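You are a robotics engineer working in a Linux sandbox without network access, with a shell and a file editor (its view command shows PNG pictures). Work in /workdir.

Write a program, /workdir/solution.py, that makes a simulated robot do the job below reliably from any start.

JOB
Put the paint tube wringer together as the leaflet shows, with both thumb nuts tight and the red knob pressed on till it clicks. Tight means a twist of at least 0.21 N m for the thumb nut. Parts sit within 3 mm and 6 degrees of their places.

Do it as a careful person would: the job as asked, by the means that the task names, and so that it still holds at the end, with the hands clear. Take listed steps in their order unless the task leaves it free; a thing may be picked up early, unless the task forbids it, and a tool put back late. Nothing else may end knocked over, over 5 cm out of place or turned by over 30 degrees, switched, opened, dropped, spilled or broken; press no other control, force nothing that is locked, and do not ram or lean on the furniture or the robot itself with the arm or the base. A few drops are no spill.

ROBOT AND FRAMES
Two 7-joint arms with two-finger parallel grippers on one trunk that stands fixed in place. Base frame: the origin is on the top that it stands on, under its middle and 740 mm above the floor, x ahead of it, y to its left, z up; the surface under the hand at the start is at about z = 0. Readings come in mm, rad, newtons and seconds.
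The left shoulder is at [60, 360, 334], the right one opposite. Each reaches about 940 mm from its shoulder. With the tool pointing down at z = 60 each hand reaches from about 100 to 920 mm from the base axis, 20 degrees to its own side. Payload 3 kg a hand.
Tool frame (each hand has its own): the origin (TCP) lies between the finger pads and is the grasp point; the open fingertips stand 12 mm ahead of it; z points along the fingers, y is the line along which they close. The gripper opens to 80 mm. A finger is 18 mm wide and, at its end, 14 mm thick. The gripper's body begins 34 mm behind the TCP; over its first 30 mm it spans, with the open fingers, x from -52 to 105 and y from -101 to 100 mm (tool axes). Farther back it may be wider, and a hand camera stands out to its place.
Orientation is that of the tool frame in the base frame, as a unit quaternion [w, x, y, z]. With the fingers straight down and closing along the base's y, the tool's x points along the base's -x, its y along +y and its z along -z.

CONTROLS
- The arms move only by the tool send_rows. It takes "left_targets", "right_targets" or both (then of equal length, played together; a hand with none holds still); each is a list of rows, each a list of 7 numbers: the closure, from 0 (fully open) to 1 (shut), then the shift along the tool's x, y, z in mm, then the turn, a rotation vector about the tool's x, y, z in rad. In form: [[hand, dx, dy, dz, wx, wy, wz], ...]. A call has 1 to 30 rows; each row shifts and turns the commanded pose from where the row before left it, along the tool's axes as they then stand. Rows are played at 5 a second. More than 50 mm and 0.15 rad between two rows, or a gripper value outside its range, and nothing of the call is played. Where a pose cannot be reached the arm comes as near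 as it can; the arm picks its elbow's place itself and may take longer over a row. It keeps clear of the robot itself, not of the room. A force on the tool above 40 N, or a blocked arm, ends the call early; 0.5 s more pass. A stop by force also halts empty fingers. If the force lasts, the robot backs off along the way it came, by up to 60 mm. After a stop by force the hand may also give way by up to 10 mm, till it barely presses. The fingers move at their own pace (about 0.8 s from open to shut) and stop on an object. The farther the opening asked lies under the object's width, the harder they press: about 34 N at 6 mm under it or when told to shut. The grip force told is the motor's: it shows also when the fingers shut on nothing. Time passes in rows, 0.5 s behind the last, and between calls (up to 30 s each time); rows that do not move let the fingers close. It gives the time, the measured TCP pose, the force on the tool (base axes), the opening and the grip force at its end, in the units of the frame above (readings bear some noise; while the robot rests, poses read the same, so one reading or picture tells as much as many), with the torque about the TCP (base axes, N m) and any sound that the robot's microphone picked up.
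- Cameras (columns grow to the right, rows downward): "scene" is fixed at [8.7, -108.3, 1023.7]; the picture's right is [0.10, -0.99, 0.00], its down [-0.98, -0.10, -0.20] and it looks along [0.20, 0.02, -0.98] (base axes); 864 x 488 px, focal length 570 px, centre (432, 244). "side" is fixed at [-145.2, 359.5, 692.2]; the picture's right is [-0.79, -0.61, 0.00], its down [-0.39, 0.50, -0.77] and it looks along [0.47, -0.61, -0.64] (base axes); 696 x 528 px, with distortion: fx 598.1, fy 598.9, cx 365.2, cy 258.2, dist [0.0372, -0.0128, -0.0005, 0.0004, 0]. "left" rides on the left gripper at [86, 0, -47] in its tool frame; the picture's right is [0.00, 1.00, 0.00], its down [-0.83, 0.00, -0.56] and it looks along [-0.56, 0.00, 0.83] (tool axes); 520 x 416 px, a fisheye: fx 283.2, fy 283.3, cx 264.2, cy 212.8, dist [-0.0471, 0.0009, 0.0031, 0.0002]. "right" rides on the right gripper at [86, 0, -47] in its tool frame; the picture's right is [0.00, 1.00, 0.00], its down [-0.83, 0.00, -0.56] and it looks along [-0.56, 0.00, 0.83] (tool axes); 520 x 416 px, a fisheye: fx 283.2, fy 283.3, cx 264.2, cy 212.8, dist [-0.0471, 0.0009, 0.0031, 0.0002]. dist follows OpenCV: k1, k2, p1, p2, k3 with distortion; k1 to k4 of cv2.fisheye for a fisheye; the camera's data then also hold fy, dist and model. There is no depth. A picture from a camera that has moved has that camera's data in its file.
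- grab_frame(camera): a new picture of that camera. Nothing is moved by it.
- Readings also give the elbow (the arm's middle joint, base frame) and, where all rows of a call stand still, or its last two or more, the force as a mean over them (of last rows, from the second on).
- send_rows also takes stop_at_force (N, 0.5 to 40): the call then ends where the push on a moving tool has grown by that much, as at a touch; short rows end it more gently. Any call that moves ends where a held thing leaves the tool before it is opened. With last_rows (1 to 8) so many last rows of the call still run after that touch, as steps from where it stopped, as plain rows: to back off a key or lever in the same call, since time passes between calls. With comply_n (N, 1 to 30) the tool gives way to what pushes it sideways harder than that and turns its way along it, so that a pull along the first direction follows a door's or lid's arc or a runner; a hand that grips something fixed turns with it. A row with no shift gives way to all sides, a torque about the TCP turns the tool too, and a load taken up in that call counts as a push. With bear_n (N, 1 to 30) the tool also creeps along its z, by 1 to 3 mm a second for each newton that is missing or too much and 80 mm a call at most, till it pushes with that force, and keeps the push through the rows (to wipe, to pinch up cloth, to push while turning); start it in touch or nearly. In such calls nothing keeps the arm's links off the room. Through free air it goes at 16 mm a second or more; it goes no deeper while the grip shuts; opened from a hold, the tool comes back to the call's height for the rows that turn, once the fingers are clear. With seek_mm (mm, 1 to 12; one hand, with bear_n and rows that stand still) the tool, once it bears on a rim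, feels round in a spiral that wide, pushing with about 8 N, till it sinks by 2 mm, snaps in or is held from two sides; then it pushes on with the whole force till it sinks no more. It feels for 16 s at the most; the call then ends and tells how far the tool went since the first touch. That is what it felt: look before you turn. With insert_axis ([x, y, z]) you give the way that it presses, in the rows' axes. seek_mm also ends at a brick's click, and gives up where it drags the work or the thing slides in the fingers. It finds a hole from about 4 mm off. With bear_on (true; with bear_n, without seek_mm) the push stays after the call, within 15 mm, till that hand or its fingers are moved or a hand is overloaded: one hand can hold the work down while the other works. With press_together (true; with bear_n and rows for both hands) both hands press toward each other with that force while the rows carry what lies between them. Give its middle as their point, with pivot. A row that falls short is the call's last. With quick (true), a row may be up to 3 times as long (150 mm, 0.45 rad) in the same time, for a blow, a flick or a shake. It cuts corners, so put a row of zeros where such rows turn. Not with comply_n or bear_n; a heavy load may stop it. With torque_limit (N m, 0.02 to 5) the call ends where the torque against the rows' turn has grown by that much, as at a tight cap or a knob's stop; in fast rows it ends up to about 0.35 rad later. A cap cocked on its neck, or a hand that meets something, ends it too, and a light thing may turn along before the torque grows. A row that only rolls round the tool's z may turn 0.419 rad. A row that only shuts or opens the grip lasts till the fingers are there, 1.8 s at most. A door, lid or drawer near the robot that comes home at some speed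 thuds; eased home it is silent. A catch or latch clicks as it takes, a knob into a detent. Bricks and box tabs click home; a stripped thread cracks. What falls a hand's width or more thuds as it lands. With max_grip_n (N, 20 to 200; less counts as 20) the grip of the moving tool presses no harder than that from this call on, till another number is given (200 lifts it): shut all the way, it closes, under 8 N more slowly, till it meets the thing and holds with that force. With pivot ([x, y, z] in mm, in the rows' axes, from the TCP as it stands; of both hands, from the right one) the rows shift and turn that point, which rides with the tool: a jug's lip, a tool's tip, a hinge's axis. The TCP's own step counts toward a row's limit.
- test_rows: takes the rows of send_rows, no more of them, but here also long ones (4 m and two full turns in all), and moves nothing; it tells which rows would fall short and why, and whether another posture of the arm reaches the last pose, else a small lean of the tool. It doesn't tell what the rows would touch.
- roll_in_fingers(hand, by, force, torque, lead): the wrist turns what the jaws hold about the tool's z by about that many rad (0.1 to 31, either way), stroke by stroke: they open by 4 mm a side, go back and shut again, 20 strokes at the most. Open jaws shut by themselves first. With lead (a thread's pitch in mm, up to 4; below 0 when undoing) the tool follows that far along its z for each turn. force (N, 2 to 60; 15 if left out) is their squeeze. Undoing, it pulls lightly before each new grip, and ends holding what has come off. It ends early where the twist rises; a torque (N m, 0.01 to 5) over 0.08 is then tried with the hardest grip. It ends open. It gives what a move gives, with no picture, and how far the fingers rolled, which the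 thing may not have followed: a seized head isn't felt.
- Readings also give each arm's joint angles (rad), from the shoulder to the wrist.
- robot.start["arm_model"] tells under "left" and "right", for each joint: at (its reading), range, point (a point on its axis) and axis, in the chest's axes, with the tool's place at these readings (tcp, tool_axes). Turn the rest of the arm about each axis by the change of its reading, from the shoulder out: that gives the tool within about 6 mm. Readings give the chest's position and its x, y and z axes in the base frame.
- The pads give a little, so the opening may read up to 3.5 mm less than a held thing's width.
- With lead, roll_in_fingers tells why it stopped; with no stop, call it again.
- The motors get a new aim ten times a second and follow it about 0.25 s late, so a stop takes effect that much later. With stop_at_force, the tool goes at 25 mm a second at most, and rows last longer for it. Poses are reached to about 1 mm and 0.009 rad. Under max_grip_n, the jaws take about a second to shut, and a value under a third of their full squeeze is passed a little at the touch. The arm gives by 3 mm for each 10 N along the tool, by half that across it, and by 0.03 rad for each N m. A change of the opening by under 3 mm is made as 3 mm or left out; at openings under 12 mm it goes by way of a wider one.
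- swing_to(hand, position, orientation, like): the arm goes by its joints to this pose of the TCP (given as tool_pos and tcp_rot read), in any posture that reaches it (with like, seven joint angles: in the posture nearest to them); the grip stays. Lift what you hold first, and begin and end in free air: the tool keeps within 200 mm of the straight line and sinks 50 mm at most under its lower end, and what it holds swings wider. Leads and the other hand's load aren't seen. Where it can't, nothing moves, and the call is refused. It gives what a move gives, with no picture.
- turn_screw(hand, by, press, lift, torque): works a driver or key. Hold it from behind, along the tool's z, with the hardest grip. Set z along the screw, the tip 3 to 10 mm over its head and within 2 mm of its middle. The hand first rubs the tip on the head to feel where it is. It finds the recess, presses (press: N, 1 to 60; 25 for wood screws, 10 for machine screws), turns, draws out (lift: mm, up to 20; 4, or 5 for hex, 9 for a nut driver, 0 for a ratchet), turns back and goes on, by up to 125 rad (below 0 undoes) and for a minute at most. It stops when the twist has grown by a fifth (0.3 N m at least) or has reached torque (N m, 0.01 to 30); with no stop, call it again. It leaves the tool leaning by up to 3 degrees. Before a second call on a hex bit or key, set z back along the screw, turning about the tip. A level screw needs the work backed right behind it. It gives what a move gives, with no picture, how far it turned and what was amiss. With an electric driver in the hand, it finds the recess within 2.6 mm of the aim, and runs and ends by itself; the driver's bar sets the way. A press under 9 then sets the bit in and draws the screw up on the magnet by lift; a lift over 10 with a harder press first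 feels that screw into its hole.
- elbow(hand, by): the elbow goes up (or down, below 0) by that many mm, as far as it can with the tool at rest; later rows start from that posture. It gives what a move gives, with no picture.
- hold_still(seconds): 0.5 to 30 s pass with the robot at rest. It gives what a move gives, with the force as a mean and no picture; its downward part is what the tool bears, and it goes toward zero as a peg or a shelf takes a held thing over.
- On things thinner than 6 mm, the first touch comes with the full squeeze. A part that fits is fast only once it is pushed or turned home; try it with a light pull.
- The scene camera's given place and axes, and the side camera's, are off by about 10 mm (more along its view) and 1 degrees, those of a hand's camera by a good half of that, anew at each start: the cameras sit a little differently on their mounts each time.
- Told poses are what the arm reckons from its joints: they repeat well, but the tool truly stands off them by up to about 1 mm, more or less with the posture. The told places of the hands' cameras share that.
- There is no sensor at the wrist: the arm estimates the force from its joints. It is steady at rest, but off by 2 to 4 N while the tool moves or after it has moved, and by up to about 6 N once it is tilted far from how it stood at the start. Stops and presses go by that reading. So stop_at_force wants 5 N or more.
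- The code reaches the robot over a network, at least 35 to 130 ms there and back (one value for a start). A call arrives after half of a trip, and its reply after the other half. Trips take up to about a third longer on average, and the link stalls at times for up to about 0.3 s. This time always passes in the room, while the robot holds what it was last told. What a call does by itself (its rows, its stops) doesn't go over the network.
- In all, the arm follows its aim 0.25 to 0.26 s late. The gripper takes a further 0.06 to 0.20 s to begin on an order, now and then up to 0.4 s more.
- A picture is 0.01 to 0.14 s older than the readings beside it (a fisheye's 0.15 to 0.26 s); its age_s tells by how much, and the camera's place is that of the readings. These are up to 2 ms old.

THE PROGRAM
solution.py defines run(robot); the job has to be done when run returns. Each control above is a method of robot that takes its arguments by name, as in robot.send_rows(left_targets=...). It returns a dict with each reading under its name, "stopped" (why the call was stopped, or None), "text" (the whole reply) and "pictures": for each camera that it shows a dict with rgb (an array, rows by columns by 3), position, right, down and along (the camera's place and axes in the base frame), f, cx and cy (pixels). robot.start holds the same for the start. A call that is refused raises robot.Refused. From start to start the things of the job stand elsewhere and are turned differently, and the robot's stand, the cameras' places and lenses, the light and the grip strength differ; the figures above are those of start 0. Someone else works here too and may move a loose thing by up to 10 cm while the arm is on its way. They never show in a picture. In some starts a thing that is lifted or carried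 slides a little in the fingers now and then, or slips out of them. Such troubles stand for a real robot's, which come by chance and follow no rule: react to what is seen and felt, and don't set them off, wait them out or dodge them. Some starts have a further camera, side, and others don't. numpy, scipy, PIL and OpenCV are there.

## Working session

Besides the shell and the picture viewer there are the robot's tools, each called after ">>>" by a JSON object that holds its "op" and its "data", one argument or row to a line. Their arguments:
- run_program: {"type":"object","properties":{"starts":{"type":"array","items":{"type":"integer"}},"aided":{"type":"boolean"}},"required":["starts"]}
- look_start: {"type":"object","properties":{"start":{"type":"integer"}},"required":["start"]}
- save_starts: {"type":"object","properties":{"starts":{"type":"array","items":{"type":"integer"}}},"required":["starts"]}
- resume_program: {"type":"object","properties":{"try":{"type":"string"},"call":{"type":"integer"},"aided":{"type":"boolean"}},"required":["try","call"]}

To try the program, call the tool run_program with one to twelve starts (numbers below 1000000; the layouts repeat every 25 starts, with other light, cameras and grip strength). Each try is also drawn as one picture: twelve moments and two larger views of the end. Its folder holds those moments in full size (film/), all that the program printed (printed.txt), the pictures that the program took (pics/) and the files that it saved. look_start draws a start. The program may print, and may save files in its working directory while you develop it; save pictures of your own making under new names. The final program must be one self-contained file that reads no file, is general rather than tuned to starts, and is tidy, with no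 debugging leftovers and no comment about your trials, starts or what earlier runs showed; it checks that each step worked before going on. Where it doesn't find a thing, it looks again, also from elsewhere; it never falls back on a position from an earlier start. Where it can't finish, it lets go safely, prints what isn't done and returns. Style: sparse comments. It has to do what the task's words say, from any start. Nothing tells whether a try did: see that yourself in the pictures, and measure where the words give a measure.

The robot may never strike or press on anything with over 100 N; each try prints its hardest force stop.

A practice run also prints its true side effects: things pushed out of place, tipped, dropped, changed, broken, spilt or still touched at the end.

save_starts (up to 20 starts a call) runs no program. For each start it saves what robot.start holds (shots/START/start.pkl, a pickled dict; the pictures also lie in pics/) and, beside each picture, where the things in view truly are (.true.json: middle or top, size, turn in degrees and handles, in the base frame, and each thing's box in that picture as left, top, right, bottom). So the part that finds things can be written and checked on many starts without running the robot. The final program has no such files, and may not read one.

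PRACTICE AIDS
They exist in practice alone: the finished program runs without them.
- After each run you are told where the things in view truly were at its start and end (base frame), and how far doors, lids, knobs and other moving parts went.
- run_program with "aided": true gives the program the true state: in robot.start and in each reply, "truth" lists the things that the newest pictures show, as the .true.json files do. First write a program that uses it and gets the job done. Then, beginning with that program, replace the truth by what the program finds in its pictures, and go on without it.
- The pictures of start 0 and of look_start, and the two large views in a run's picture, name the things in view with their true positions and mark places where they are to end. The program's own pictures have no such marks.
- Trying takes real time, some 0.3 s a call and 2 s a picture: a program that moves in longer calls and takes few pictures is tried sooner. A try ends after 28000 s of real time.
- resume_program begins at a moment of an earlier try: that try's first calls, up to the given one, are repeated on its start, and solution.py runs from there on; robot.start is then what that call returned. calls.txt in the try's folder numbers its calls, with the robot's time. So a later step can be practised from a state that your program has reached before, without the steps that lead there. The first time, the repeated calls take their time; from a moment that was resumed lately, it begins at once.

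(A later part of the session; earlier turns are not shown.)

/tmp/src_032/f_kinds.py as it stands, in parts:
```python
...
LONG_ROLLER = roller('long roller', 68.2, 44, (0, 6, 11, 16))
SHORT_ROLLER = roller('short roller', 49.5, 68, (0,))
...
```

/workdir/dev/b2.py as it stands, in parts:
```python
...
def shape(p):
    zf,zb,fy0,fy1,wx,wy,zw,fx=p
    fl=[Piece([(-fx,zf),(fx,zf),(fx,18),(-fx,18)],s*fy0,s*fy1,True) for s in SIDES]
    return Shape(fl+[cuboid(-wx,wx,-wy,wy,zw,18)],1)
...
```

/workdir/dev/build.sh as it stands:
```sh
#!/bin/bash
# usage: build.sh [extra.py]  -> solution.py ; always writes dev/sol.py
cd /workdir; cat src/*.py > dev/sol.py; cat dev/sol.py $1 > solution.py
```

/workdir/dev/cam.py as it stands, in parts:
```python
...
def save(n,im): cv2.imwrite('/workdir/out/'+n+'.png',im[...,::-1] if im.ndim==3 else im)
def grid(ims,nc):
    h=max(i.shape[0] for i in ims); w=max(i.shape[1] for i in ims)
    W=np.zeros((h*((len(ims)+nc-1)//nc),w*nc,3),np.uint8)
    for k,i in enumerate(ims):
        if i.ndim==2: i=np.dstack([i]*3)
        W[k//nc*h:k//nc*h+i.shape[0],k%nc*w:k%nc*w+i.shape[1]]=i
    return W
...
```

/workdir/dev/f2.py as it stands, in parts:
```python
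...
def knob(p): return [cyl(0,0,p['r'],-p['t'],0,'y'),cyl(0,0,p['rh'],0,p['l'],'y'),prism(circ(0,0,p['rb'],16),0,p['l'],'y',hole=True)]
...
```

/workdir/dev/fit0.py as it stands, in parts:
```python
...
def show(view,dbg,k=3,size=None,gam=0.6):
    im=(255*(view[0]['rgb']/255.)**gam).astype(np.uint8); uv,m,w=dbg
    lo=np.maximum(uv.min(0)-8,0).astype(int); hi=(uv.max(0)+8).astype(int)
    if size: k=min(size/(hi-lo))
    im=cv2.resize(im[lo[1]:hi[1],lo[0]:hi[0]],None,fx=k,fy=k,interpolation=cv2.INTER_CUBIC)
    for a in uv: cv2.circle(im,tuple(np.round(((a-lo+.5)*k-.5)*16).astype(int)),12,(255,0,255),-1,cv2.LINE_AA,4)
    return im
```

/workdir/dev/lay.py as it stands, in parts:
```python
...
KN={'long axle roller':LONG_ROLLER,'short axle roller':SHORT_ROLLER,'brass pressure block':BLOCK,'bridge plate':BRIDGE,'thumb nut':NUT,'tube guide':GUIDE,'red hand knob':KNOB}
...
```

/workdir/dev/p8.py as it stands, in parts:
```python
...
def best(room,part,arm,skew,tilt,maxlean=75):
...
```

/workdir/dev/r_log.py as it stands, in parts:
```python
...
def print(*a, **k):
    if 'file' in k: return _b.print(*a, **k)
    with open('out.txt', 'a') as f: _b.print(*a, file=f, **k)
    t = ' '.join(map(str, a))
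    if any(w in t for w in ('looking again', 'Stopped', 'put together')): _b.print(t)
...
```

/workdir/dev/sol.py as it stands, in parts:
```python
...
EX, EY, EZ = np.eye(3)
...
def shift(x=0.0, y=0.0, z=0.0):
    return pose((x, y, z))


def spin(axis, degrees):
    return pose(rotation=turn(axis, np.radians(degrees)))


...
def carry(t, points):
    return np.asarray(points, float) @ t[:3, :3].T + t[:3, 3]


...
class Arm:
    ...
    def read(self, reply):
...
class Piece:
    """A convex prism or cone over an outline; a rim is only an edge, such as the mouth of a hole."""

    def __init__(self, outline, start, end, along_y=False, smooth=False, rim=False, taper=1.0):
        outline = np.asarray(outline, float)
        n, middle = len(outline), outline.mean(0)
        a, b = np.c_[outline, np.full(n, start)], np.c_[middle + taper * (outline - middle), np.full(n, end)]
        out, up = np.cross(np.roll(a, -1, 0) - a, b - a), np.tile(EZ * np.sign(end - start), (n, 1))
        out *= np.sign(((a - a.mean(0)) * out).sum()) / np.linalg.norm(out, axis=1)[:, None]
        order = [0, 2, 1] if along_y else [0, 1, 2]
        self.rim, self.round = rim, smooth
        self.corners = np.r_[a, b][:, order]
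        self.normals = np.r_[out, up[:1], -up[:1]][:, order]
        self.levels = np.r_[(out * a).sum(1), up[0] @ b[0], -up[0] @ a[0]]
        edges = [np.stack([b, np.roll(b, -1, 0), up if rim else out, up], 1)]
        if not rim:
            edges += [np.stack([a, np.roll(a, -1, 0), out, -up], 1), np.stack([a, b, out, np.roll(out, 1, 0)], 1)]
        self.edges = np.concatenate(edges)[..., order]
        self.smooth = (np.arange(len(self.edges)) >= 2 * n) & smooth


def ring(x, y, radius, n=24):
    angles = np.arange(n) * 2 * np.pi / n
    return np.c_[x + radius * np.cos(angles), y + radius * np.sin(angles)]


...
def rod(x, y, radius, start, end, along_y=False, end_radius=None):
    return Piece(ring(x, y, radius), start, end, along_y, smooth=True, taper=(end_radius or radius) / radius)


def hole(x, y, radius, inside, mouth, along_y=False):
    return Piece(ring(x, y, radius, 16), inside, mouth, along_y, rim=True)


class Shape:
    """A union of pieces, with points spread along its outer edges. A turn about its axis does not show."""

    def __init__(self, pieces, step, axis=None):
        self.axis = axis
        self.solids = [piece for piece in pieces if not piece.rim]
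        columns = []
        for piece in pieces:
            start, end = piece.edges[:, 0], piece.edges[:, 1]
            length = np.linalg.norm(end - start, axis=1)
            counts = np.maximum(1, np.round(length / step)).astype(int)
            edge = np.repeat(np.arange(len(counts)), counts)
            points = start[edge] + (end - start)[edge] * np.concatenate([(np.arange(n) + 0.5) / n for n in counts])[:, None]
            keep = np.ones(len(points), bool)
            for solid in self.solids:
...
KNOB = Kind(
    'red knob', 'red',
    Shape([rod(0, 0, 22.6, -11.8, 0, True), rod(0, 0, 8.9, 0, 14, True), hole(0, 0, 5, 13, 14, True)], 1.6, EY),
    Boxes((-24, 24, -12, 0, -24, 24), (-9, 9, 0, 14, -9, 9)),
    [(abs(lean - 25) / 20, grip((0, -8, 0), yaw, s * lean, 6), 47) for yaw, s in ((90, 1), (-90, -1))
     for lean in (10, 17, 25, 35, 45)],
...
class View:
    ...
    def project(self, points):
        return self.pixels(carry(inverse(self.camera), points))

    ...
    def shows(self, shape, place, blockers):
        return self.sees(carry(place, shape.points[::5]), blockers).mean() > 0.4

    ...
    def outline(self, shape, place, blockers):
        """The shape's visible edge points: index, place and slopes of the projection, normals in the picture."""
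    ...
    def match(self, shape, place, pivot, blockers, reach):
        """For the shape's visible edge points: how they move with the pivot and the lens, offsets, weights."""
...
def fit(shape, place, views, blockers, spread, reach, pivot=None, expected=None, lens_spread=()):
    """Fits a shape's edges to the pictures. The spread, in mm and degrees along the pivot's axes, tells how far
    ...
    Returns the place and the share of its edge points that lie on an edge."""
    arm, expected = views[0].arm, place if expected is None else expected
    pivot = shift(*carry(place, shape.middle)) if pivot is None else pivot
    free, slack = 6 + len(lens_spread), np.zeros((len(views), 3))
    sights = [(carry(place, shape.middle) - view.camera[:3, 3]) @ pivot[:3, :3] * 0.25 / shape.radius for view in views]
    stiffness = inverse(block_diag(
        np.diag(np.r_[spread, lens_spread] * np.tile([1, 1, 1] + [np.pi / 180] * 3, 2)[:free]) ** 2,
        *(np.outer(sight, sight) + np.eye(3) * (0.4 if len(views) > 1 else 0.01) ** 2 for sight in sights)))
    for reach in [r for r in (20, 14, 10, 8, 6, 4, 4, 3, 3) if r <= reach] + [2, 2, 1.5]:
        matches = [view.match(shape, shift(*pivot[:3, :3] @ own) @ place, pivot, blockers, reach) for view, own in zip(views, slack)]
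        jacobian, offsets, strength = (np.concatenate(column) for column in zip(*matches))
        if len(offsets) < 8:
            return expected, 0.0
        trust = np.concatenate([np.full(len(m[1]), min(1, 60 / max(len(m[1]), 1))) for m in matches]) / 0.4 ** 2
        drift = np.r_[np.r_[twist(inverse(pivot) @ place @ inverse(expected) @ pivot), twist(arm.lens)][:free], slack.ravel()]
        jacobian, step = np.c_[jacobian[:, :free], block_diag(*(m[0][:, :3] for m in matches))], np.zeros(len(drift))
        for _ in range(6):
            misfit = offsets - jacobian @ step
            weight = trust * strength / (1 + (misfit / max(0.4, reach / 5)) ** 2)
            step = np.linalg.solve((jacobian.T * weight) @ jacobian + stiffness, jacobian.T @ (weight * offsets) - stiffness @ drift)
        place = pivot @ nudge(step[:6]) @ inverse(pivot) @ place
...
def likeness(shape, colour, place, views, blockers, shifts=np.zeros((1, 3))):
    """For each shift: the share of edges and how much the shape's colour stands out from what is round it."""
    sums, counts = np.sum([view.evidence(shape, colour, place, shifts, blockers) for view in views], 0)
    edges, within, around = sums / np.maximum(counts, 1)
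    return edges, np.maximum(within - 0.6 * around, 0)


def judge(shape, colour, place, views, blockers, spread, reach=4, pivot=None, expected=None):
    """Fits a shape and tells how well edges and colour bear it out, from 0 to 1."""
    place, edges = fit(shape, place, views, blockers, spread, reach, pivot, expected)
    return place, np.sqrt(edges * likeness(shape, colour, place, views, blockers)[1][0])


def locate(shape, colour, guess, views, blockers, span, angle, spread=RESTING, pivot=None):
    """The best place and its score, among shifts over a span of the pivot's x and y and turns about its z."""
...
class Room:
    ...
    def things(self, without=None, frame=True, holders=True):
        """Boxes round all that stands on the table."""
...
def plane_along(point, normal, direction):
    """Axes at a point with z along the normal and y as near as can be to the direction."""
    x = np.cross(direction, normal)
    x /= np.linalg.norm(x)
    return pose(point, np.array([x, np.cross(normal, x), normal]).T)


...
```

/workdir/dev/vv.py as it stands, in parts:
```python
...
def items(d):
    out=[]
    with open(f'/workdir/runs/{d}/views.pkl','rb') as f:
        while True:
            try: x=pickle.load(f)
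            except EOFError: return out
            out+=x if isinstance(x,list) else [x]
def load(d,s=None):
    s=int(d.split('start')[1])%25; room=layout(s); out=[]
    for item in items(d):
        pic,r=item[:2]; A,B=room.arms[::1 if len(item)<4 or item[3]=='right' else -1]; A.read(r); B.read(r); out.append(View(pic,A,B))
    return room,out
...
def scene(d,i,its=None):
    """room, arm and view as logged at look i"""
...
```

```bash
cd /workdir/dev; cat z2.py vv.py; cat e3.py; python3 z2.py 032_start8:84 032_start8:85 032_start8:102 032_start8:136 032_start8:139 032_start8:142
```

```text
from vv import *
import sys
ims=[]
for a in sys.argv[1:]:
    d,i=a.split(':'); i=int(i); its=items(d); room,A,v=scene(d,i,its)
    k=A.held.kind; p=v.tool@A.in_hand; bl=room.things()
    pv=plane_along(carry(v.tool,(0,0,5)),v.tool[:3,1],-EZ)
    q,s=judge(k.shape,k.colour,p,[v],bl,(.7,1,1,.6,.6,1),3,pv)
    q2,s2=locate(k.shape,k.colour,p,[v],bl,(-2,2,-2,12),14,(.7,4,1.2,.8,.8,5),pv)
    for q,s in ((q,s),(q2,s2)):
        e=fit(k.shape,q,[v],bl,(.01,)*6,2,pv)[1]; c=likeness(k.shape,k.colour,q,[v],bl)
        im=overlay(v,[(k.shape,q)],480,blockers=bl,gam=.5,box=(140,120,390,416)); cv2.putText(im,f'{i} {s:.2f} e{e:.2f} c{c[1][0]:.2f} {(q-p)[:3,3].round(1)}',(5,20),0,.5,(255,255,0),2); ims.append(im)
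cam.save('a',cam.grid(ims,4))
from lay import *
import cam
def items(d):
    out=[]
    with open(f'/workdir/runs/{d}/views.pkl','rb') as f:
        while True:
            try: x=pickle.load(f)
            except EOFError: return out
            out+=x if isinstance(x,list) else [x]
def load(d,s=None):
    s=int(d.split('start')[1])%25; room=layout(s); out=[]
    for item in items(d):
        pic,r=item[:2]; A,B=room.arms[::1 if len(item)<4 or item[3]=='right' else -1]; A.read(r); B.read(r); out.append(View(pic,A,B))
    return room,out
KINDS={k.name:k for k in KN.values()}
def scene(d,i,its=None):
    """room, arm and view as logged at look i"""
    pic,r,truth,side,st=(its or items(d))[i]; room=layout(int(d.split('start')[1])%25)
    A,B=room.arms[::1 if side=='right' else -1]; A.read(r); B.read(r); A.lens=st['lens']
    for k in ('frame','leaflet','cradle','chock','span'): setattr(room,k,st[k])
    room.parts=[]
    for n,p,m in st['parts']: room.parts.append(Part(KINDS[n],p)); room.parts[-1].mounted=m
    A.held=None if st['held'] is None else room.parts[st['held']]; A.in_hand=st['in_hand']
    room.truth=[from_truth(t) for t in (truth or []) if t['name'] in KN]
    return room,A,View(pic,A,B)
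def overlay(v,things,size=600,box=None,gam=.6,blockers=Boxes()):
    pts=[]
    for shape,place in things:
        idx=shape.facing(carry(inverse(place),v.camera[:3,3])); P=carry(place,shape.points[idx]); pts.append(v.project(P[v.sees(P,blockers)]))
    uv=np.concatenate(pts) if pts else np.zeros((0,2))
    if box is None: lo=np.maximum(pts[0].min(0)-20,0).astype(int); hi=np.minimum(pts[0].max(0)+20,[520,416]).astype(int)
    else: lo,hi=np.array(box[:2]),np.array(box[2:])
    k=size/(hi-lo).max(); im=cv2.resize((255*(v.rgb/255.)**gam).astype(np.uint8)[lo[1]:hi[1],lo[0]:hi[0]],None,fx=k,fy=k,interpolation=cv2.INTER_CUBIC)
    for a in uv: cv2.circle(im,tuple(np.round(((a-lo+.5)*k-.5)*16).astype(int)),14,(255,0,255),-1,cv2.LINE_AA,4)
    return im
from vv import *
import sys,os
# true in-hand motion between the 'down' view and later held views
for d in sys.argv[1:]:
    its=items(d); base=None
    for i,(pic,r,truth,side,st) in enumerate(its):
        if st['held'] is None or truth is None: continue
        name=st['parts'][st['held']][0]; kind=KINDS[name]
        w,x,y,z=r[side+'_tcp_rot']; tool=pose(r[side+'_tool_pos'],Rotation.from_quat([x,y,z,w]).as_matrix())
        est=tool@st['in_hand']; m=carry(est,kind.shape.middle)
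        c=[t for t in truth if KN.get(t['name']) is kind]
        if not c: continue
        t=min(c,key=lambda t:np.linalg.norm(m-t['centre'])); e=np.array(t['centre'])-m
        tilt=np.degrees(np.arccos(np.clip(est[2,1 if kind in (LONG_ROLLER,SHORT_ROLLER,KNOB) else 2],-1,1)))
        dt=min(abs(t['tilt']-tilt),abs(180-t['tilt']-tilt))
        if np.linalg.norm(e)>2.6 or dt>3: print(d,i,name,'world',e.round(1),'tool',(e@tool[:3,:3]).round(1),'tilt',t['tilt'],round(tilt))
```

View /workdir/out/a.png

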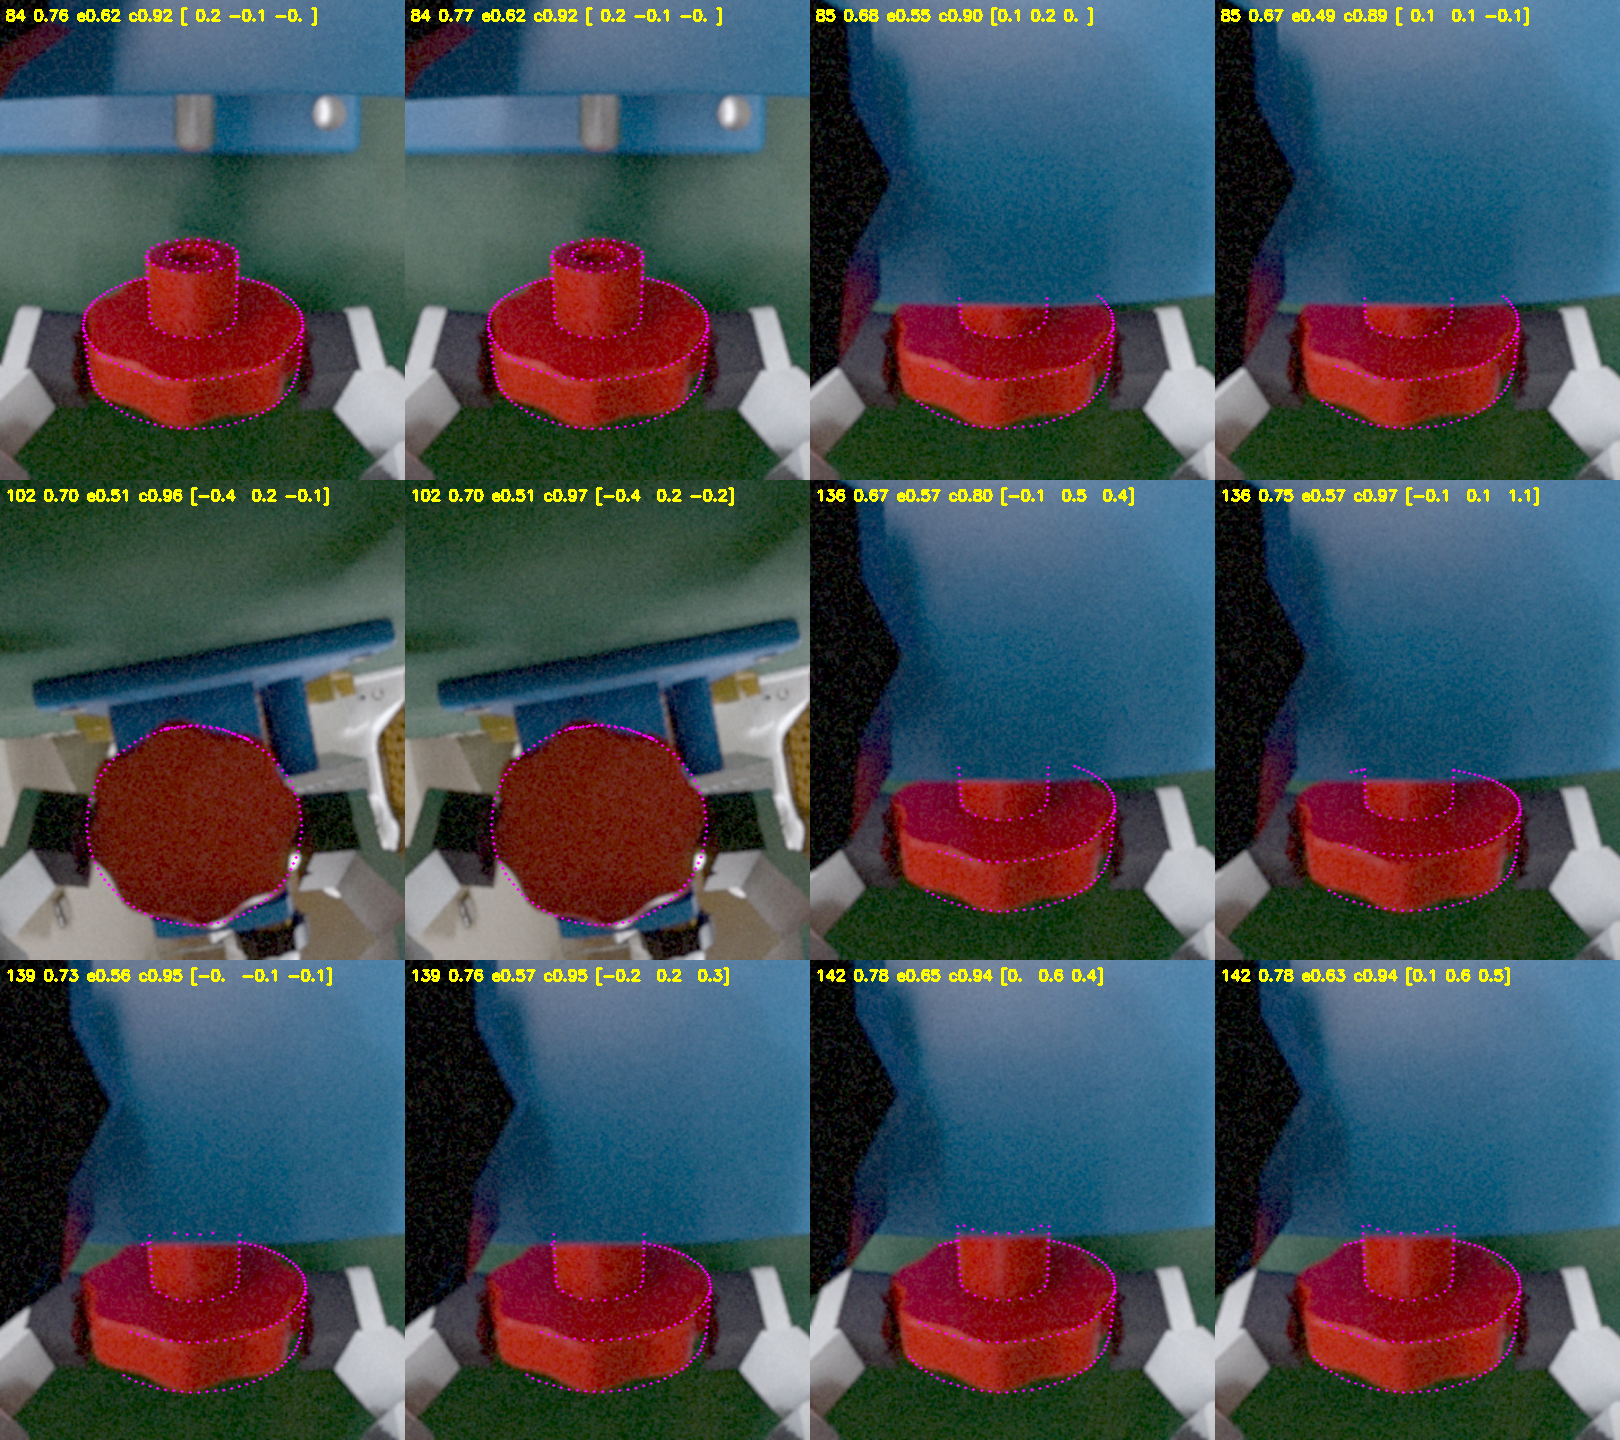

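```bash
cd /workdir/dev; python3 e3.py 030_start7 030_start9 030_start10 030_start11 $(ls ../runs | grep -E '^03[12]') | grep -v 032_start8; python3 - <<'E'
import sys; sys.path.insert(0,'.')
from vv import *
its=items('032_start8'); print([t for t in its[85][2] if 'knob' in t['name']])
E
```

```text
030_start7 74 tube guide world [ 0.7 -4.1 -0.4] tool [3.3 2.4 0.9] tilt 1 0
030_start9 29 short roller world [ 1.1 -1.2  5.4] tool [-0.8 -1.1 -5.4] tilt 104 90
030_start9 50 thumb nut world [-0.2 -2.  -1.2] tool [ 2.1 -0.1  0.9] tilt 5 0
030_start11 17 long roller world [ 1.9 -1.5  9.2] tool [-1.6 -1.9 -9.2] tilt 101 90
031_start10 46 thumb nut world [ 2.1  0.8 -1.3] tool [1.4 1.4 1.7] tilt 5 0
031_start11 12 tube guide world [ -2.4   0.9 -11.7] tool [ 5.2  0.9 10.8] tilt 29 0
031_start11 17 long roller world [-0.6 -1.9 -2.4] tool [-1.5 -0.6  2.6] tilt 89 90
031_start11 22 short roller world [-0.9 -0.1  4.1] tool [-1.3  0.9 -3.9] tilt 77 90
031_start11 60 red knob world [ 0.3  0.3 -3.2] tool [-1.1  0.3  3. ] tilt 90 90
031_start11 61 red knob world [-0.1 -0.2 -2.9] tool [-1.4 -0.1  2.5] tilt 90 90
031_start13 34 brass block world [ 0.2  0.7 -1.3] tool [ 0.5 -0.5  1.3] tilt 4 0
031_start13 74 red knob world [ 0.8 -2.1 -2.9] tool [-1.8  0.8  3.1] tilt 90 90
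031_start13 78 red knob world [-1.1  1.6 -6.5] tool [-1.3 -1.1  6.6] tilt 82 90
031_start13 79 red knob world [-0.3  1.1 -6.4] tool [-1.6 -0.4  6.3] tilt 82 90
031_start16 12 long roller world [ 0.3  0.6 -2.8] tool [-0.2  0.1  2.8] tilt 90 90
031_start16 13 long roller world [ 0.6  1.1 -2.5] tool [-0.7 -0.1  2.7] tilt 90 91
031_start16 14 long roller world [-4.5 -6.6  0.2] tool [ 6.8  4.2 -0.7] tilt 119 90
031_start18 18 short roller world [-0.4  2.2  7. ] tool [-0.5  0.4 -7.3] tilt 103 90
031_start18 55 tube guide world [-1.2  2.3 -2.5] tool [-1.2 -1.4  3.1] tilt 9 0
031_start18 64 red knob world [ 1.3 -0.9 -2.8] tool [-2.1  0.8  2.3] tilt 90 90
031_start18 65 red knob world [ 1.4 -0.5 -2.5] tool [-1.6  0.9  2.3] tilt 91 90
031_start6 13 long roller world [ 0.9 -0.1 -2.9] tool [ 0.5 -0.4  2.9] tilt 91 90
031_start9 25 short roller world [ 1.7 -0.1 -3.1] tool [ 0.  -1.7  3.1] tilt 81 90
032_start14 20 long roller world [ 0.9  0.7 -1.4] tool [-0.4 -0.7  1.7] tilt 95 90
032_start14 33 brass block world [-0.4  0.2 -2.8] tool [-0.3  0.2  2.8] tilt 2 0
032_start16 12 long roller world [ 0.3  0.3 -2.7] tool [0.1 0.2 2.7] tilt 90 90
032_start16 21 short roller world [-0.3  1.4 -2.4] tool [-1.4  0.3  2.5] tilt 89 90
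032_start2 14 long roller world [ 1.3 -0.5 -2.6] tool [ 0.9 -0.8  2.7] tilt 92 90
032_start21 69 thumb nut world [ 1.5  1.1 -0.9] tool [-1.1  1.7  0.4] tilt 4 0
032_start3 54 tube guide world [ 0.5  0.6 -2.8] tool [-0.5  0.6  2.8] tilt 4 0
032_start4 20 short roller world [-0.1  1.2 -4.3] tool [-0.7  0.   4.5] tilt 93 90
032_start4 21 short roller world [-0.   0.7 -2.9] tool [-0.2  0.   3. ] tilt 92 90
032_start4 25 brass block world [-0.2 -0.4 -3.4] tool [-1.1  0.4  3.2] tilt 4 0
032_start4 48 bridge plate world [ -0.1   0.7 -23.1] tool [ 5.1  0.1 22.6] tilt 0 0
[{'name': 'red hand knob', 'centre': [311.0, -338.0, 42.0], 'size': [48.0, 48.0, 26.0], 'yaw': 4.0, 'tilt': 90, 'foot_top_z': [15.0, 68.0]}]
```

```bash
cd /workdir; grep -h -B1 "press:.*True" runs/0[23]*/out.txt | grep -o "press: \[[^]]*\]\|touch: \[[^]]*\]" | paste - - ; cd dev; cat > k1.py <<'E'
from vv import *
# radial profile of the knob from the back view
ims=[]
for d,i in (('032_start8',102),('032_start8',108),('032_start8',84),('032_start8',83),('032_start8',133),('032_start8',72)):
    its=items(d); room,A,v=scene(d,i,its)
    p=[x for x in room.parts if x.kind is KNOB][0]; pl=v.tool@A.in_hand if A.held else p.place
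    uv=v.project(carry(pl,KNOB.shape.corners)); lo=np.maximum(uv.min(0)-10,0).astype(int); hi=(uv.max(0)+10).astype(int)
    im=v.rgb[lo[1]:hi[1],lo[0]:hi[0]]; k=520/max(im.shape[:2]); ims.append(cv2.resize((255*(im/255.)**.55).astype(np.uint8),None,fx=k,fy=k,interpolation=cv2.INTER_CUBIC))
cam.save('a',cam.grid(ims,3))
E
python3 k1.py
```

```text
touch: [-0.1 -2.2  1.1]	press: [0.7 0.  2.9]
touch: [ 0.7 -1.4  0.8]	press: [-0.3  0.1  3. ]
touch: [ -0.3 -12.4   0.3]	press: [-0.9 -0.2  1.5]
touch: [ -0.5 -11.2   0.5]	press: [0.8 0.5 1.3]
touch: [ -0.3 -12.    0.1]	press: [-0.8 -0.5  1. ]
touch: [  0.3 -13.5  -0. ]	press: [-0.6  7.6  3. ]
touch: [ -0.3 -16.9  -0.2]	press: [1.3 0.9 3.7]
touch: [  0.3 -11.2   1.1]	press: [-2.   1.2  3.2]
press: [-0.9 -1.   3.3]	press: [0.7 0.8 3. ]
touch: [-0.7 -1.9  0.9]	press: [ 0.6 -0.1  1.7]
touch: [ -0.1 -13.1   0.2]	press: [-0.1  0.1  2. ]
touch: [ 0.3 -2.2  0.6]	press: [-0.3 -0.7  2.6]
touch: [ 0.  -2.6  0.6]	press: [-0.7  0.1  1.9]
touch: [  0.  -11.7   0.8]	press: [ 0.7 -0.4  1.7]
touch: [-0.  -1.8  0.5]	press: [0.9 1.  1.7]
touch: [  0.4 -12.1   0.8]	press: [0.7 1.2 2.4]
```

View /workdir/out/a.png

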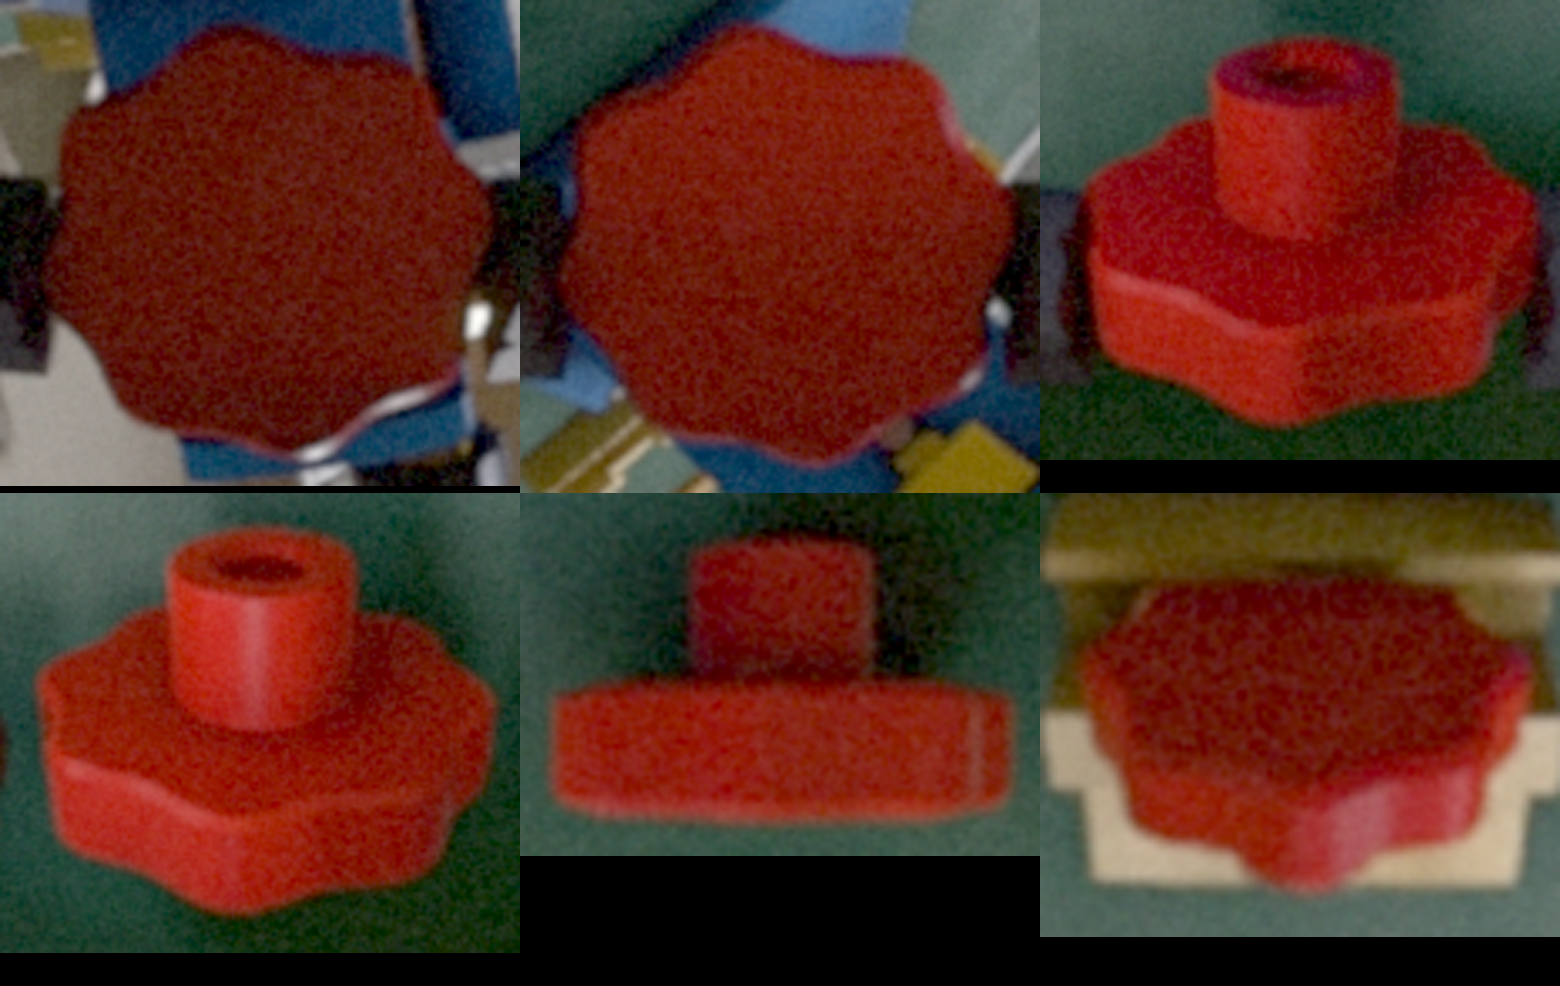

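```bash
cd /workdir; python3 - <<'E'
import re
p='src/e_shapes.py'; s=open(p).read()
s=s.replace('''def ring(x, y, radius, n=24):
    angles = np.arange(n) * 2 * np.pi / n
    return''','''def ring(x, y, radius, n=24, lobes=0.0):
    angles = np.arange(n) * 2 * np.pi / n
    radius = radius + lobes * np.cos(8 * angles)
    return''')
s=s.replace('''    """A union of pieces, with points spread along its outer edges. A turn about its axis does not show."""

    def __init__(self, pieces, step, axis=None):
        self.axis = axis
''','''    """A union of pieces, with points spread along its outer edges.
    A turn about its axis does not matter; where it shows, the phases are tried."""

    def __init__(self, pieces, step, axis=None, phases=()):
        self.axis, self.phases = axis, [spin(axis, angle) for angle in phases]
''')
s=s.replace('"""A convex prism or cone over','"""A prism or cone over')
open(p,'w').write(s)
p='src/f_kinds.py'; s=open(p).read()
s=s.replace('''    Shape([rod(0, 0, 22.6, -11.8, 0, True), rod(0, 0, 8.9, 0, 14, True), hole(0, 0, 5, 13, 14, True)], 1.6, EY),''','''    Shape([Piece(ring(0, 0, 22.6, 64, 1.3), -11.8, 0, True, True), rod(0, 0, 8.9, 0, 14, True), hole(0, 0, 5, 13, 14, True)],
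          1.6, EY, range(0, 45, 5)),''')
open(p,'w').write(s)
p='src/g_view.py'; s=open(p).read()
s=s.replace('''    for reach in [r for r in (20, 14, 10, 8, 6, 4, 4, 3, 3) if r <= reach] + [2, 2, 1.5]:
        matches = [view.match(shape, shift(*pivot[:3, :3] @ own) @ place, pivot, blockers, reach) for view, own in zip(views, slack)]
''','''    for reach in [r for r in (20, 14, 10, 8, 6, 4, 4, 3, 3) if r <= reach] + [2, 2, 1.5]:
        turned = max((place @ phase for phase in shape.phases), default=place,
                     key=lambda turned: likeness(shape, None, turned, views, blockers)[0][0])
        matches = [view.match(shape, shift(*pivot[:3, :3] @ own) @ turned, pivot, blockers, reach) for view, own in zip(views, slack)]
''')
open(p,'w').write(s)
E
dev/build.sh; cd dev; cat > k2.py <<'E'
from vv import *
import sol,os
cases=[]
for d in sorted(os.listdir('../runs')):
    if not d.startswith(('030','031','032')): continue
    its=items(d); n=0
    for i,(pic,r,truth,side,st) in enumerate(its):
        if st['held'] is not None and st['parts'][st['held']][0]=='red knob' and n<2:
            room,A,v=scene(d,i,its); t=[t for t in truth if 'knob' in t['name']]
            if t: cases.append((d,i,v,v.tool@A.in_hand,room.things(),t[0])); n+=1
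print(len(cases))
pickle.dump(cases,open('/tmp/knob.pkl','wb')) if 0 else 0
def test(R,A,y0,y1,hub=8.9,top=14,hr=5,show=False):
    sh=Shape([Piece(ring(0,0,R,64,A),y0,y1,True,True),rod(0,0,hub,y1,top,True),hole(0,0,hr,top-1,top,True)],1.6,EY,range(0,45,5) if A else ())
    out=[]
    for d,i,v,p,bl,t in cases:
        pv=plane_along(carry(v.tool,(0,0,5)),v.tool[:3,1],-EZ)
        q,e=fit(sh,p,[v],bl,(2,4,1.2,.8,.8,3),6,pv); err=np.array(t['centre'])-carry(q,(0,1,0)); out.append([e,*err])
        if show: print(d,i,round(e,2),err.round(1),t['tilt'],round(np.degrees(np.arccos(q[2,1]))))
    out=np.array(out); print((R,A,y0,y1,hub,top,hr),np.median(out,0).round(2),np.percentile(out[:,0],10).round(2),flush=True)
test(22.6,0,-11.8,0)
for R in (22.4,22.8):
  for A in (1.0,1.3): test(R,A,-11.8,0)
test(22.6,1.2,-11.8,0,show=True)
E
python3 k2.py
```

```text
26
(22.6, 0, -11.8, 0, 8.9, 14, 5) [ 0.62  0.06 -0.45 -2.15] 0.41
(22.4, 1.0, -11.8, 0, 8.9, 14, 5) [ 0.75  0.11 -0.21 -1.87] 0.42
(22.4, 1.3, -11.8, 0, 8.9, 14, 5) [ 0.75 -0.02  0.02 -1.64] 0.48
(22.8, 1.0, -11.8, 0, 8.9, 14, 5) [ 0.75 -0.05  0.34 -0.62] 0.48
(22.8, 1.3, -11.8, 0, 8.9, 14, 5) [ 0.77 -0.11  0.52 -0.54] 0.53
030_start7 93 0.87 [-0.7  0.6 -0.8] 90 91
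030_start7 103 0.75 [0.6 0.9 0. ] 90 91
031_start10 63 0.81 [-0.5  0.7 -1.2] 90 90
031_start10 64 0.82 [0.  0.4 0.2] 91 90
031_start11 60 0.69 [ 0.7  0.3 -2. ] 90 92
031_start11 61 0.84 [-0.3 -0.2 -1.3] 90 89
031_start13 74 0.78 [ 0.4 -1.  -2.1] 90 91
031_start13 78 0.45 [-0.4  0.8 -8.9] 82 85
031_start18 64 0.0 [ 1.3 -0.8 -2.8] 90 90
031_start18 65 0.0 [ 1.4 -0.4 -2.5] 91 90
031_start6 72 0.72 [-1.   0.1 -2.3] 92 89
031_start6 73 0.65 [-0.3  0.3 -2. ] 90 92
031_start9 73 0.62 [-0.8 -0.4 -1.5] 90 92
031_start9 74 0.81 [-0.5 -2.7 -1.9] 90 88
032_start14 71 0.77 [0.5 0.2 0.6] 90 91
032_start14 72 0.78 [0.6 0.5 1.3] 90 90
032_start16 66 0.77 [ 0.4  1.  -2. ] 90 90
032_start16 67 0.8 [-0.6  1.5 -2.1] 91 90
032_start2 72 0.75 [-0.4 -0.1 -0.5] 89 92
032_start2 73 0.62 [-1.   0.6  1.4] 90 92
032_start3 59 0.72 [-0.3 -0.1 -0.5] 90 92
032_start3 60 0.8 [ 0.1  0.6 -0.5] 91 91
032_start5 60 0.76 [ 0.2  0.1 -1.2] 90 92
032_start5 61 0.78 [-0.5  0.9  0.2] 90 91
032_start8 74 0.75 [ 0.  -2.8 -0. ] 90 92
032_start8 84 0.77 [ 0.2  0.9 -0.8] 90 91
(22.6, 1.2, -11.8, 0, 8.9, 14, 5) [ 0.76 -0.12  0.29 -1.21] 0.53
```

```bash
cd /workdir/dev; cat > k3.py <<'E'
exec(open('k2.py').read().split('def test')[0])
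cases=[c for c in cases if c[0]!='031_start18' and c[:2]!=('031_start13',78)]
def test(x):
    R,A,B,y0,hub,top,hr=x
    a=np.arange(64)*np.pi/32; r=R+A*np.cos(8*a)+B*np.cos(16*a)
    sh=Shape([Piece(np.c_[r*np.cos(a),r*np.sin(a)],y0,0,True,True),rod(0,0,hub,0,top,True),hole(0,0,hr,top-1,top,True)],1.6,EY,range(0,45,5))
    out=[]
    for d,i,v,p,bl,t in cases:
        pv=plane_along(carry(v.tool,(0,0,5)),v.tool[:3,1],-EZ)
        p=shift(*(np.array(t['centre'])-carry(p,(0,1,0))))@p
        q,e=fit(sh,p,[v],bl,(2,3,1.2,.8,.8,3),4,pv); err=np.array(t['centre'])-carry(q,(0,1,0)); out.append([e,*err])
    out=np.array(out); return out[:,0].mean(), out.mean(0).round(2)
x=np.array([22.8,1.2,0,-11.8,8.9,14,5]); best=test(x); print(best)
for step in (.3,.15):
    for j in range(7):
        for s in (1,-1):
            y=x.copy(); y[j]+=s*step; r=test(y)
            if r[0]>best[0]: x,best=y,r; print(x,best[1],flush=True); break
E
time python3 k3.py
```

```text
26
(np.float64(0.7505446128223253), array([ 0.75, -0.09,  0.49, -0.15]))
[ 22.5   1.2   0.  -11.8   8.9  14.    5. ] [ 0.75 -0.17  0.14 -0.92]
[ 22.5   1.2   0.  -11.5   8.9  14.    5. ] [ 0.78 -0.11  0.04 -1.18]
[ 22.5   1.2   0.  -11.5   9.2  14.    5. ] [ 0.79 -0.08  0.21 -0.99]
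[ 22.5   1.2   0.  -11.5   9.2  13.7   5. ] [ 0.79 -0.08  0.03 -1.21]
[ 22.5   1.2   0.  -11.5   9.2  13.7   5.3] [ 0.79 -0.08  0.01 -1.22]
[ 22.65   1.2    0.   -11.5    9.2   13.7    5.3 ] [ 0.8  -0.05  0.12 -0.92]
[ 22.65   1.05   0.   -11.5    9.2   13.7    5.3 ] [ 0.8  -0.06  0.11 -1.03]
[ 22.65   1.05   0.   -11.35   9.2   13.7    5.3 ] [ 0.81 -0.06  0.09 -1.11]
[ 22.65   1.05   0.   -11.35   9.05  13.7    5.3 ] [ 0.81 -0.08  0.12 -1.15]
[ 22.65   1.05   0.   -11.35   9.05  13.7    5.45] [ 0.81 -0.08  0.1  -1.17]
real	2m0.437s
user	1m58.772s
sys	0m0.499s
```

```bash
cd /workdir; python3 - <<'E'
p='src/f_kinds.py'; s=open(p).read()
s=s.replace('''    Shape([Piece(ring(0, 0, 22.6, 64, 1.3), -11.8, 0, True, True), rod(0, 0, 8.9, 0, 14, True), hole(0, 0, 5, 13, 14, True)],
          1.6, EY, range(0, 45, 5)),''','''    Shape([Piece(ring(0, 0, 22.8, 64, 1.15), -11.5, 0, True, True), rod(0, 0, 9, 0, 13.8, True),
           hole(0, 0, 5.3, 12.8, 13.8, True)], 1.6, EY, np.arange(0, 45, 7.5)),''')
open(p,'w').write(s)
E
dev/build.sh; cd dev; cat > e7.py <<'E'
from vv import *
import sys,os
def err(kind,est,t):
    e=np.array(t['centre'])-carry(est,kind.shape.middle)
    tilt=np.degrees(np.arccos(np.clip(est[2,1 if kind in (LONG_ROLLER,SHORT_ROLLER,KNOB) else 2],-1,1)))
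    return round(float(np.linalg.norm(e-[0,0,-.8])),1), round(min(abs(t['tilt']-tilt),abs(180-t['tilt']-tilt)))
out=[]
for d in sys.argv[2:]:
    its=items(d); last=None
    for i,(pic,r,truth,side,st) in enumerate(its):
        if st['held'] is None: last=None; continue
        room,A,v=scene(d,i,its); kind=A.held.kind
        if last is None: last=A.in_hand
        c=[t for t in truth if KN.get(t['name']) is kind]
        if not c or A.width<1.5: continue
        p=v.tool@last; t=min(c,key=lambda t:np.linalg.norm(carry(p,kind.shape.middle)-t['centre'])); bl=room.things()
        if not v.shows(kind.shape,p,bl): print(d,i,'hidden'); continue
        pv=plane_along(carry(v.tool,(0,0,5)),v.tool[:3,1],-EZ)
        R=[judge(kind.shape,None,p,[v],bl,(.7,1,1,.6,.6,1),3,pv)]+[locate(kind.shape,None,p,[v],bl,span,angle,(.7,4,1.2,.8,.8,angle/3),pv) for span,angle in (((-2,2,-2,12),14),((-6,6,-6,14),40))]
        out.append((d,i,kind.name,err(kind,p,t),[(round(float(s),2),len(v.outline(kind.shape,q,bl)[0]),*err(kind,q,t)) for q,s in R]))
pickle.dump(out,open(sys.argv[1],'wb'))
E
L=($(ls ../runs | grep -E '^03[012]')); export OMP_NUM_THREADS=1; (time python3 e7.py /tmp/e7a.pkl ${L[@]:0:10}) > /tmp/a.txt 2>&1 & python3 e7.py /tmp/e7b.pkl ${L[@]:10}; wait; cat /tmp/a.txt
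```

```text
031_start6 65 hidden
031_start9 62 hidden
031_start9 64 hidden
032_start16 59 hidden
032_start2 65 hidden
032_start2 73 hidden
032_start8 67 hidden
031_start10 56 hidden
031_start11 52 hidden
031_start11 61 hidden
031_start13 67 hidden
031_start13 79 hidden
031_start18 64 hidden
031_start18 65 hidden

real	1m25.619s
user	1m24.522s
sys	0m0.375s
```

```bash
cd /workdir/dev; cat > e8.py <<'E'
import pickle,numpy as np
R=pickle.load(open('/tmp/e7a.pkl','rb'))+pickle.load(open('/tmp/e7b.pkl','rb'))
print(len(R))
for d,i,k,e0,r in R:
    if e0[0]>3 or e0[1]>4 or r[0][0]<.78 or (max(r[1][0],r[2][0])>r[0][0]+.04):
        if d=='032_start8' and i>88: continue
        print(d[1:3]+d[9:].rjust(3),i,k[-6:],e0,*r)
E
python3 e8.py
```

```text
363
30 10 18 roller (1.7, 1) (0.84, 235, 1.8, 1) (0.89, 243, 1.3, 1) (0.89, 244, 1.3, 1)
30 11 31  block (0.5, 0) (0.75, 147, 0.9, 1) (0.91, 98, 2.3, 12) (0.93, 98, 2.3, 13)
30  7 23 roller (0.9, 1) (0.82, 238, 1.8, 0) (0.89, 235, 2.1, 1) (0.88, 235, 2.2, 1)
30  7 59 mb nut (0.8, 1) (0.77, 155, 1.2, 0) (0.85, 106, 1.3, 3) (0.83, 106, 1.7, 5)
30  7 69 mb nut (1.0, 0) (0.7, 139, 1.2, 0) (0.71, 139, 1.3, 1) (0.71, 139, 1.3, 1)
30  7 74  guide (4.2, 1) (0.47, 310, 4.1, 1) (0.56, 308, 4.0, 8) (0.57, 313, 10.7, 24)
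30  7 88  guide (1.4, 1) (0.88, 285, 1.0, 1) (0.94, 285, 0.8, 0) (0.94, 285, 0.8, 0)
30  7 89  guide (1.5, 0) (0.88, 284, 1.2, 0) (0.94, 285, 1.2, 1) (0.94, 285, 1.2, 1)
30  9 50 mb nut (2.0, 5) (0.72, 140, 1.8, 3) (0.79, 140, 1.9, 2) (0.78, 140, 1.9, 2)
31 10 22  block (1.3, 3) (0.92, 149, 0.6, 3) (0.97, 146, 0.9, 2) (0.98, 146, 1.0, 2)
31 10 23  block (1.1, 2) (0.93, 146, 0.7, 3) (0.98, 145, 1.1, 2) (0.98, 145, 1.2, 2)
31 10 46 mb nut (2.3, 5) (0.72, 132, 1.1, 4) (0.74, 134, 1.6, 4) (0.71, 125, 6.8, 23)
31 11 12  guide (11.2, 29) (0.63, 290, 11.9, 27) (0.69, 282, 9.5, 21) (0.92, 291, 2.2, 0)
31 11 60 d knob (2.4, 0) (0.79, 198, 2.1, 0) (0.88, 197, 1.1, 2) (0.88, 197, 1.1, 2)
31 13 74 d knob (3.2, 0) (0.93, 212, 2.0, 1) (0.92, 212, 2.0, 2) (0.92, 212, 2.0, 1)
31 13 78 d knob (6.0, 8) (0.66, 194, 6.6, 8) (0.85, 199, 1.2, 0) (0.85, 199, 1.2, 0)
31 16 14 roller (12.5, 19) (0.73, 261, 12.8, 19) (0.74, 264, 14.1, 23) (0.71, 270, 15.4, 24)
31 18 55  guide (3.1, 9) (0.7, 296, 2.4, 6) (0.93, 239, 2.2, 1) (0.94, 239, 2.3, 1)
31  9 56 mb nut (0.8, 0) (0.72, 139, 0.6, 1) (0.73, 139, 0.6, 1) (0.72, 139, 0.6, 1)
32 14 20 roller (1.3, 5) (0.77, 251, 0.7, 3) (0.88, 251, 0.8, 1) (0.88, 250, 0.7, 1)
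32 14 21 roller (1.7, 2) (0.76, 250, 1.6, 1) (0.86, 249, 0.8, 1) (0.86, 249, 0.8, 1)
32 14 22 roller (1.5, 4) (0.76, 250, 1.5, 2) (0.89, 250, 0.5, 1) (0.89, 250, 0.5, 1)
32 14 23 roller (1.3, 2) (0.77, 250, 1.0, 0) (0.85, 249, 0.7, 1) (0.85, 249, 0.7, 1)
32 14 24 roller (1.4, 2) (0.75, 241, 1.8, 1) (0.87, 239, 0.5, 1) (0.87, 239, 0.5, 1)
32  2 15 roller (3.1, 1) (0.85, 262, 1.2, 1) (0.83, 262, 1.2, 1) (0.85, 262, 1.2, 1)
32  2 16 roller (2.4, 1) (0.69, 263, 1.0, 0) (0.84, 262, 0.8, 1) (0.85, 262, 0.8, 1)
32  2 28  block (0.7, 1) (0.87, 142, 1.1, 0) (0.91, 143, 1.1, 4) (0.92, 143, 1.6, 3)
32  2 46 mb nut (1.3, 2) (0.68, 132, 1.3, 2) (0.68, 132, 1.5, 2) (0.69, 132, 1.5, 2)
32  2 55 mb nut (0.5, 1) (0.66, 136, 0.5, 0) (0.67, 136, 0.3, 3) (0.68, 129, 4.3, 21)
32  2 60 mb nut (1.4, 1) (0.75, 141, 0.8, 0) (0.76, 142, 0.8, 0) (0.76, 141, 0.8, 0)
32  2 72 d knob (1.4, 1) (0.78, 163, 1.0, 1) (0.91, 164, 0.6, 2) (0.91, 163, 0.6, 2)
32 21 69 mb nut (1.8, 4) (0.76, 133, 1.0, 4) (0.79, 124, 1.9, 12) (0.82, 121, 2.0, 13)
32  3 54  guide (2.2, 4) (0.83, 282, 2.2, 3) (0.95, 287, 0.7, 1) (0.95, 287, 0.7, 1)
32  3 55  guide (2.0, 4) (0.83, 289, 2.1, 4) (0.94, 289, 0.4, 0) (0.94, 289, 0.4, 0)
32  4 20 roller (3.7, 3) (0.9, 250, 2.8, 2) (0.89, 250, 2.5, 2) (0.89, 252, 1.8, 1)
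32  4 21 roller (3.1, 2) (0.85, 252, 3.2, 1) (0.89, 252, 1.3, 1) (0.9, 252, 1.3, 1)
32  4 25  block (2.6, 4) (0.9, 149, 1.2, 2) (0.96, 142, 0.8, 2) (0.96, 144, 0.9, 2)
32  5 50 mb nut (0.7, 0) (0.77, 136, 1.0, 0) (0.78, 136, 1.0, 0) (0.78, 136, 0.9, 0)
32  8 62  guide (0.7, 0) (0.9, 237, 0.4, 0) (0.91, 237, 0.6, 0) (0.95, 218, 4.6, 40)
```

```bash
cd /workdir/dev; sed -i 's/k\.colour,p/None,p/g' z2.py; python3 z2.py 030_start11:30 030_start11:31 032_start2:55 032_start21:69; grep -a "#3[01] " ../runs/030_start11/out.txt
```

```text
#30   down: 0.85 [-0.35  0.08  1.01 -0.   -0.    0.01]
#31   in hand: 0.71/0.84 [-0.3  1.5 -0.1] [ 0.2 -1.1  1.2]  put down [-0.2 -0.1  0.3] [ 425. -546.    0.]Traceback (most recent call last):
  File "/workdir/dev/z2.py", line 6, in <module>
    k=A.held.kind; p=v.tool@A.in_hand; bl=room.things()
      ^^^^^^^^^^^
AttributeError: 'NoneType' object has no attribute 'kind'
```

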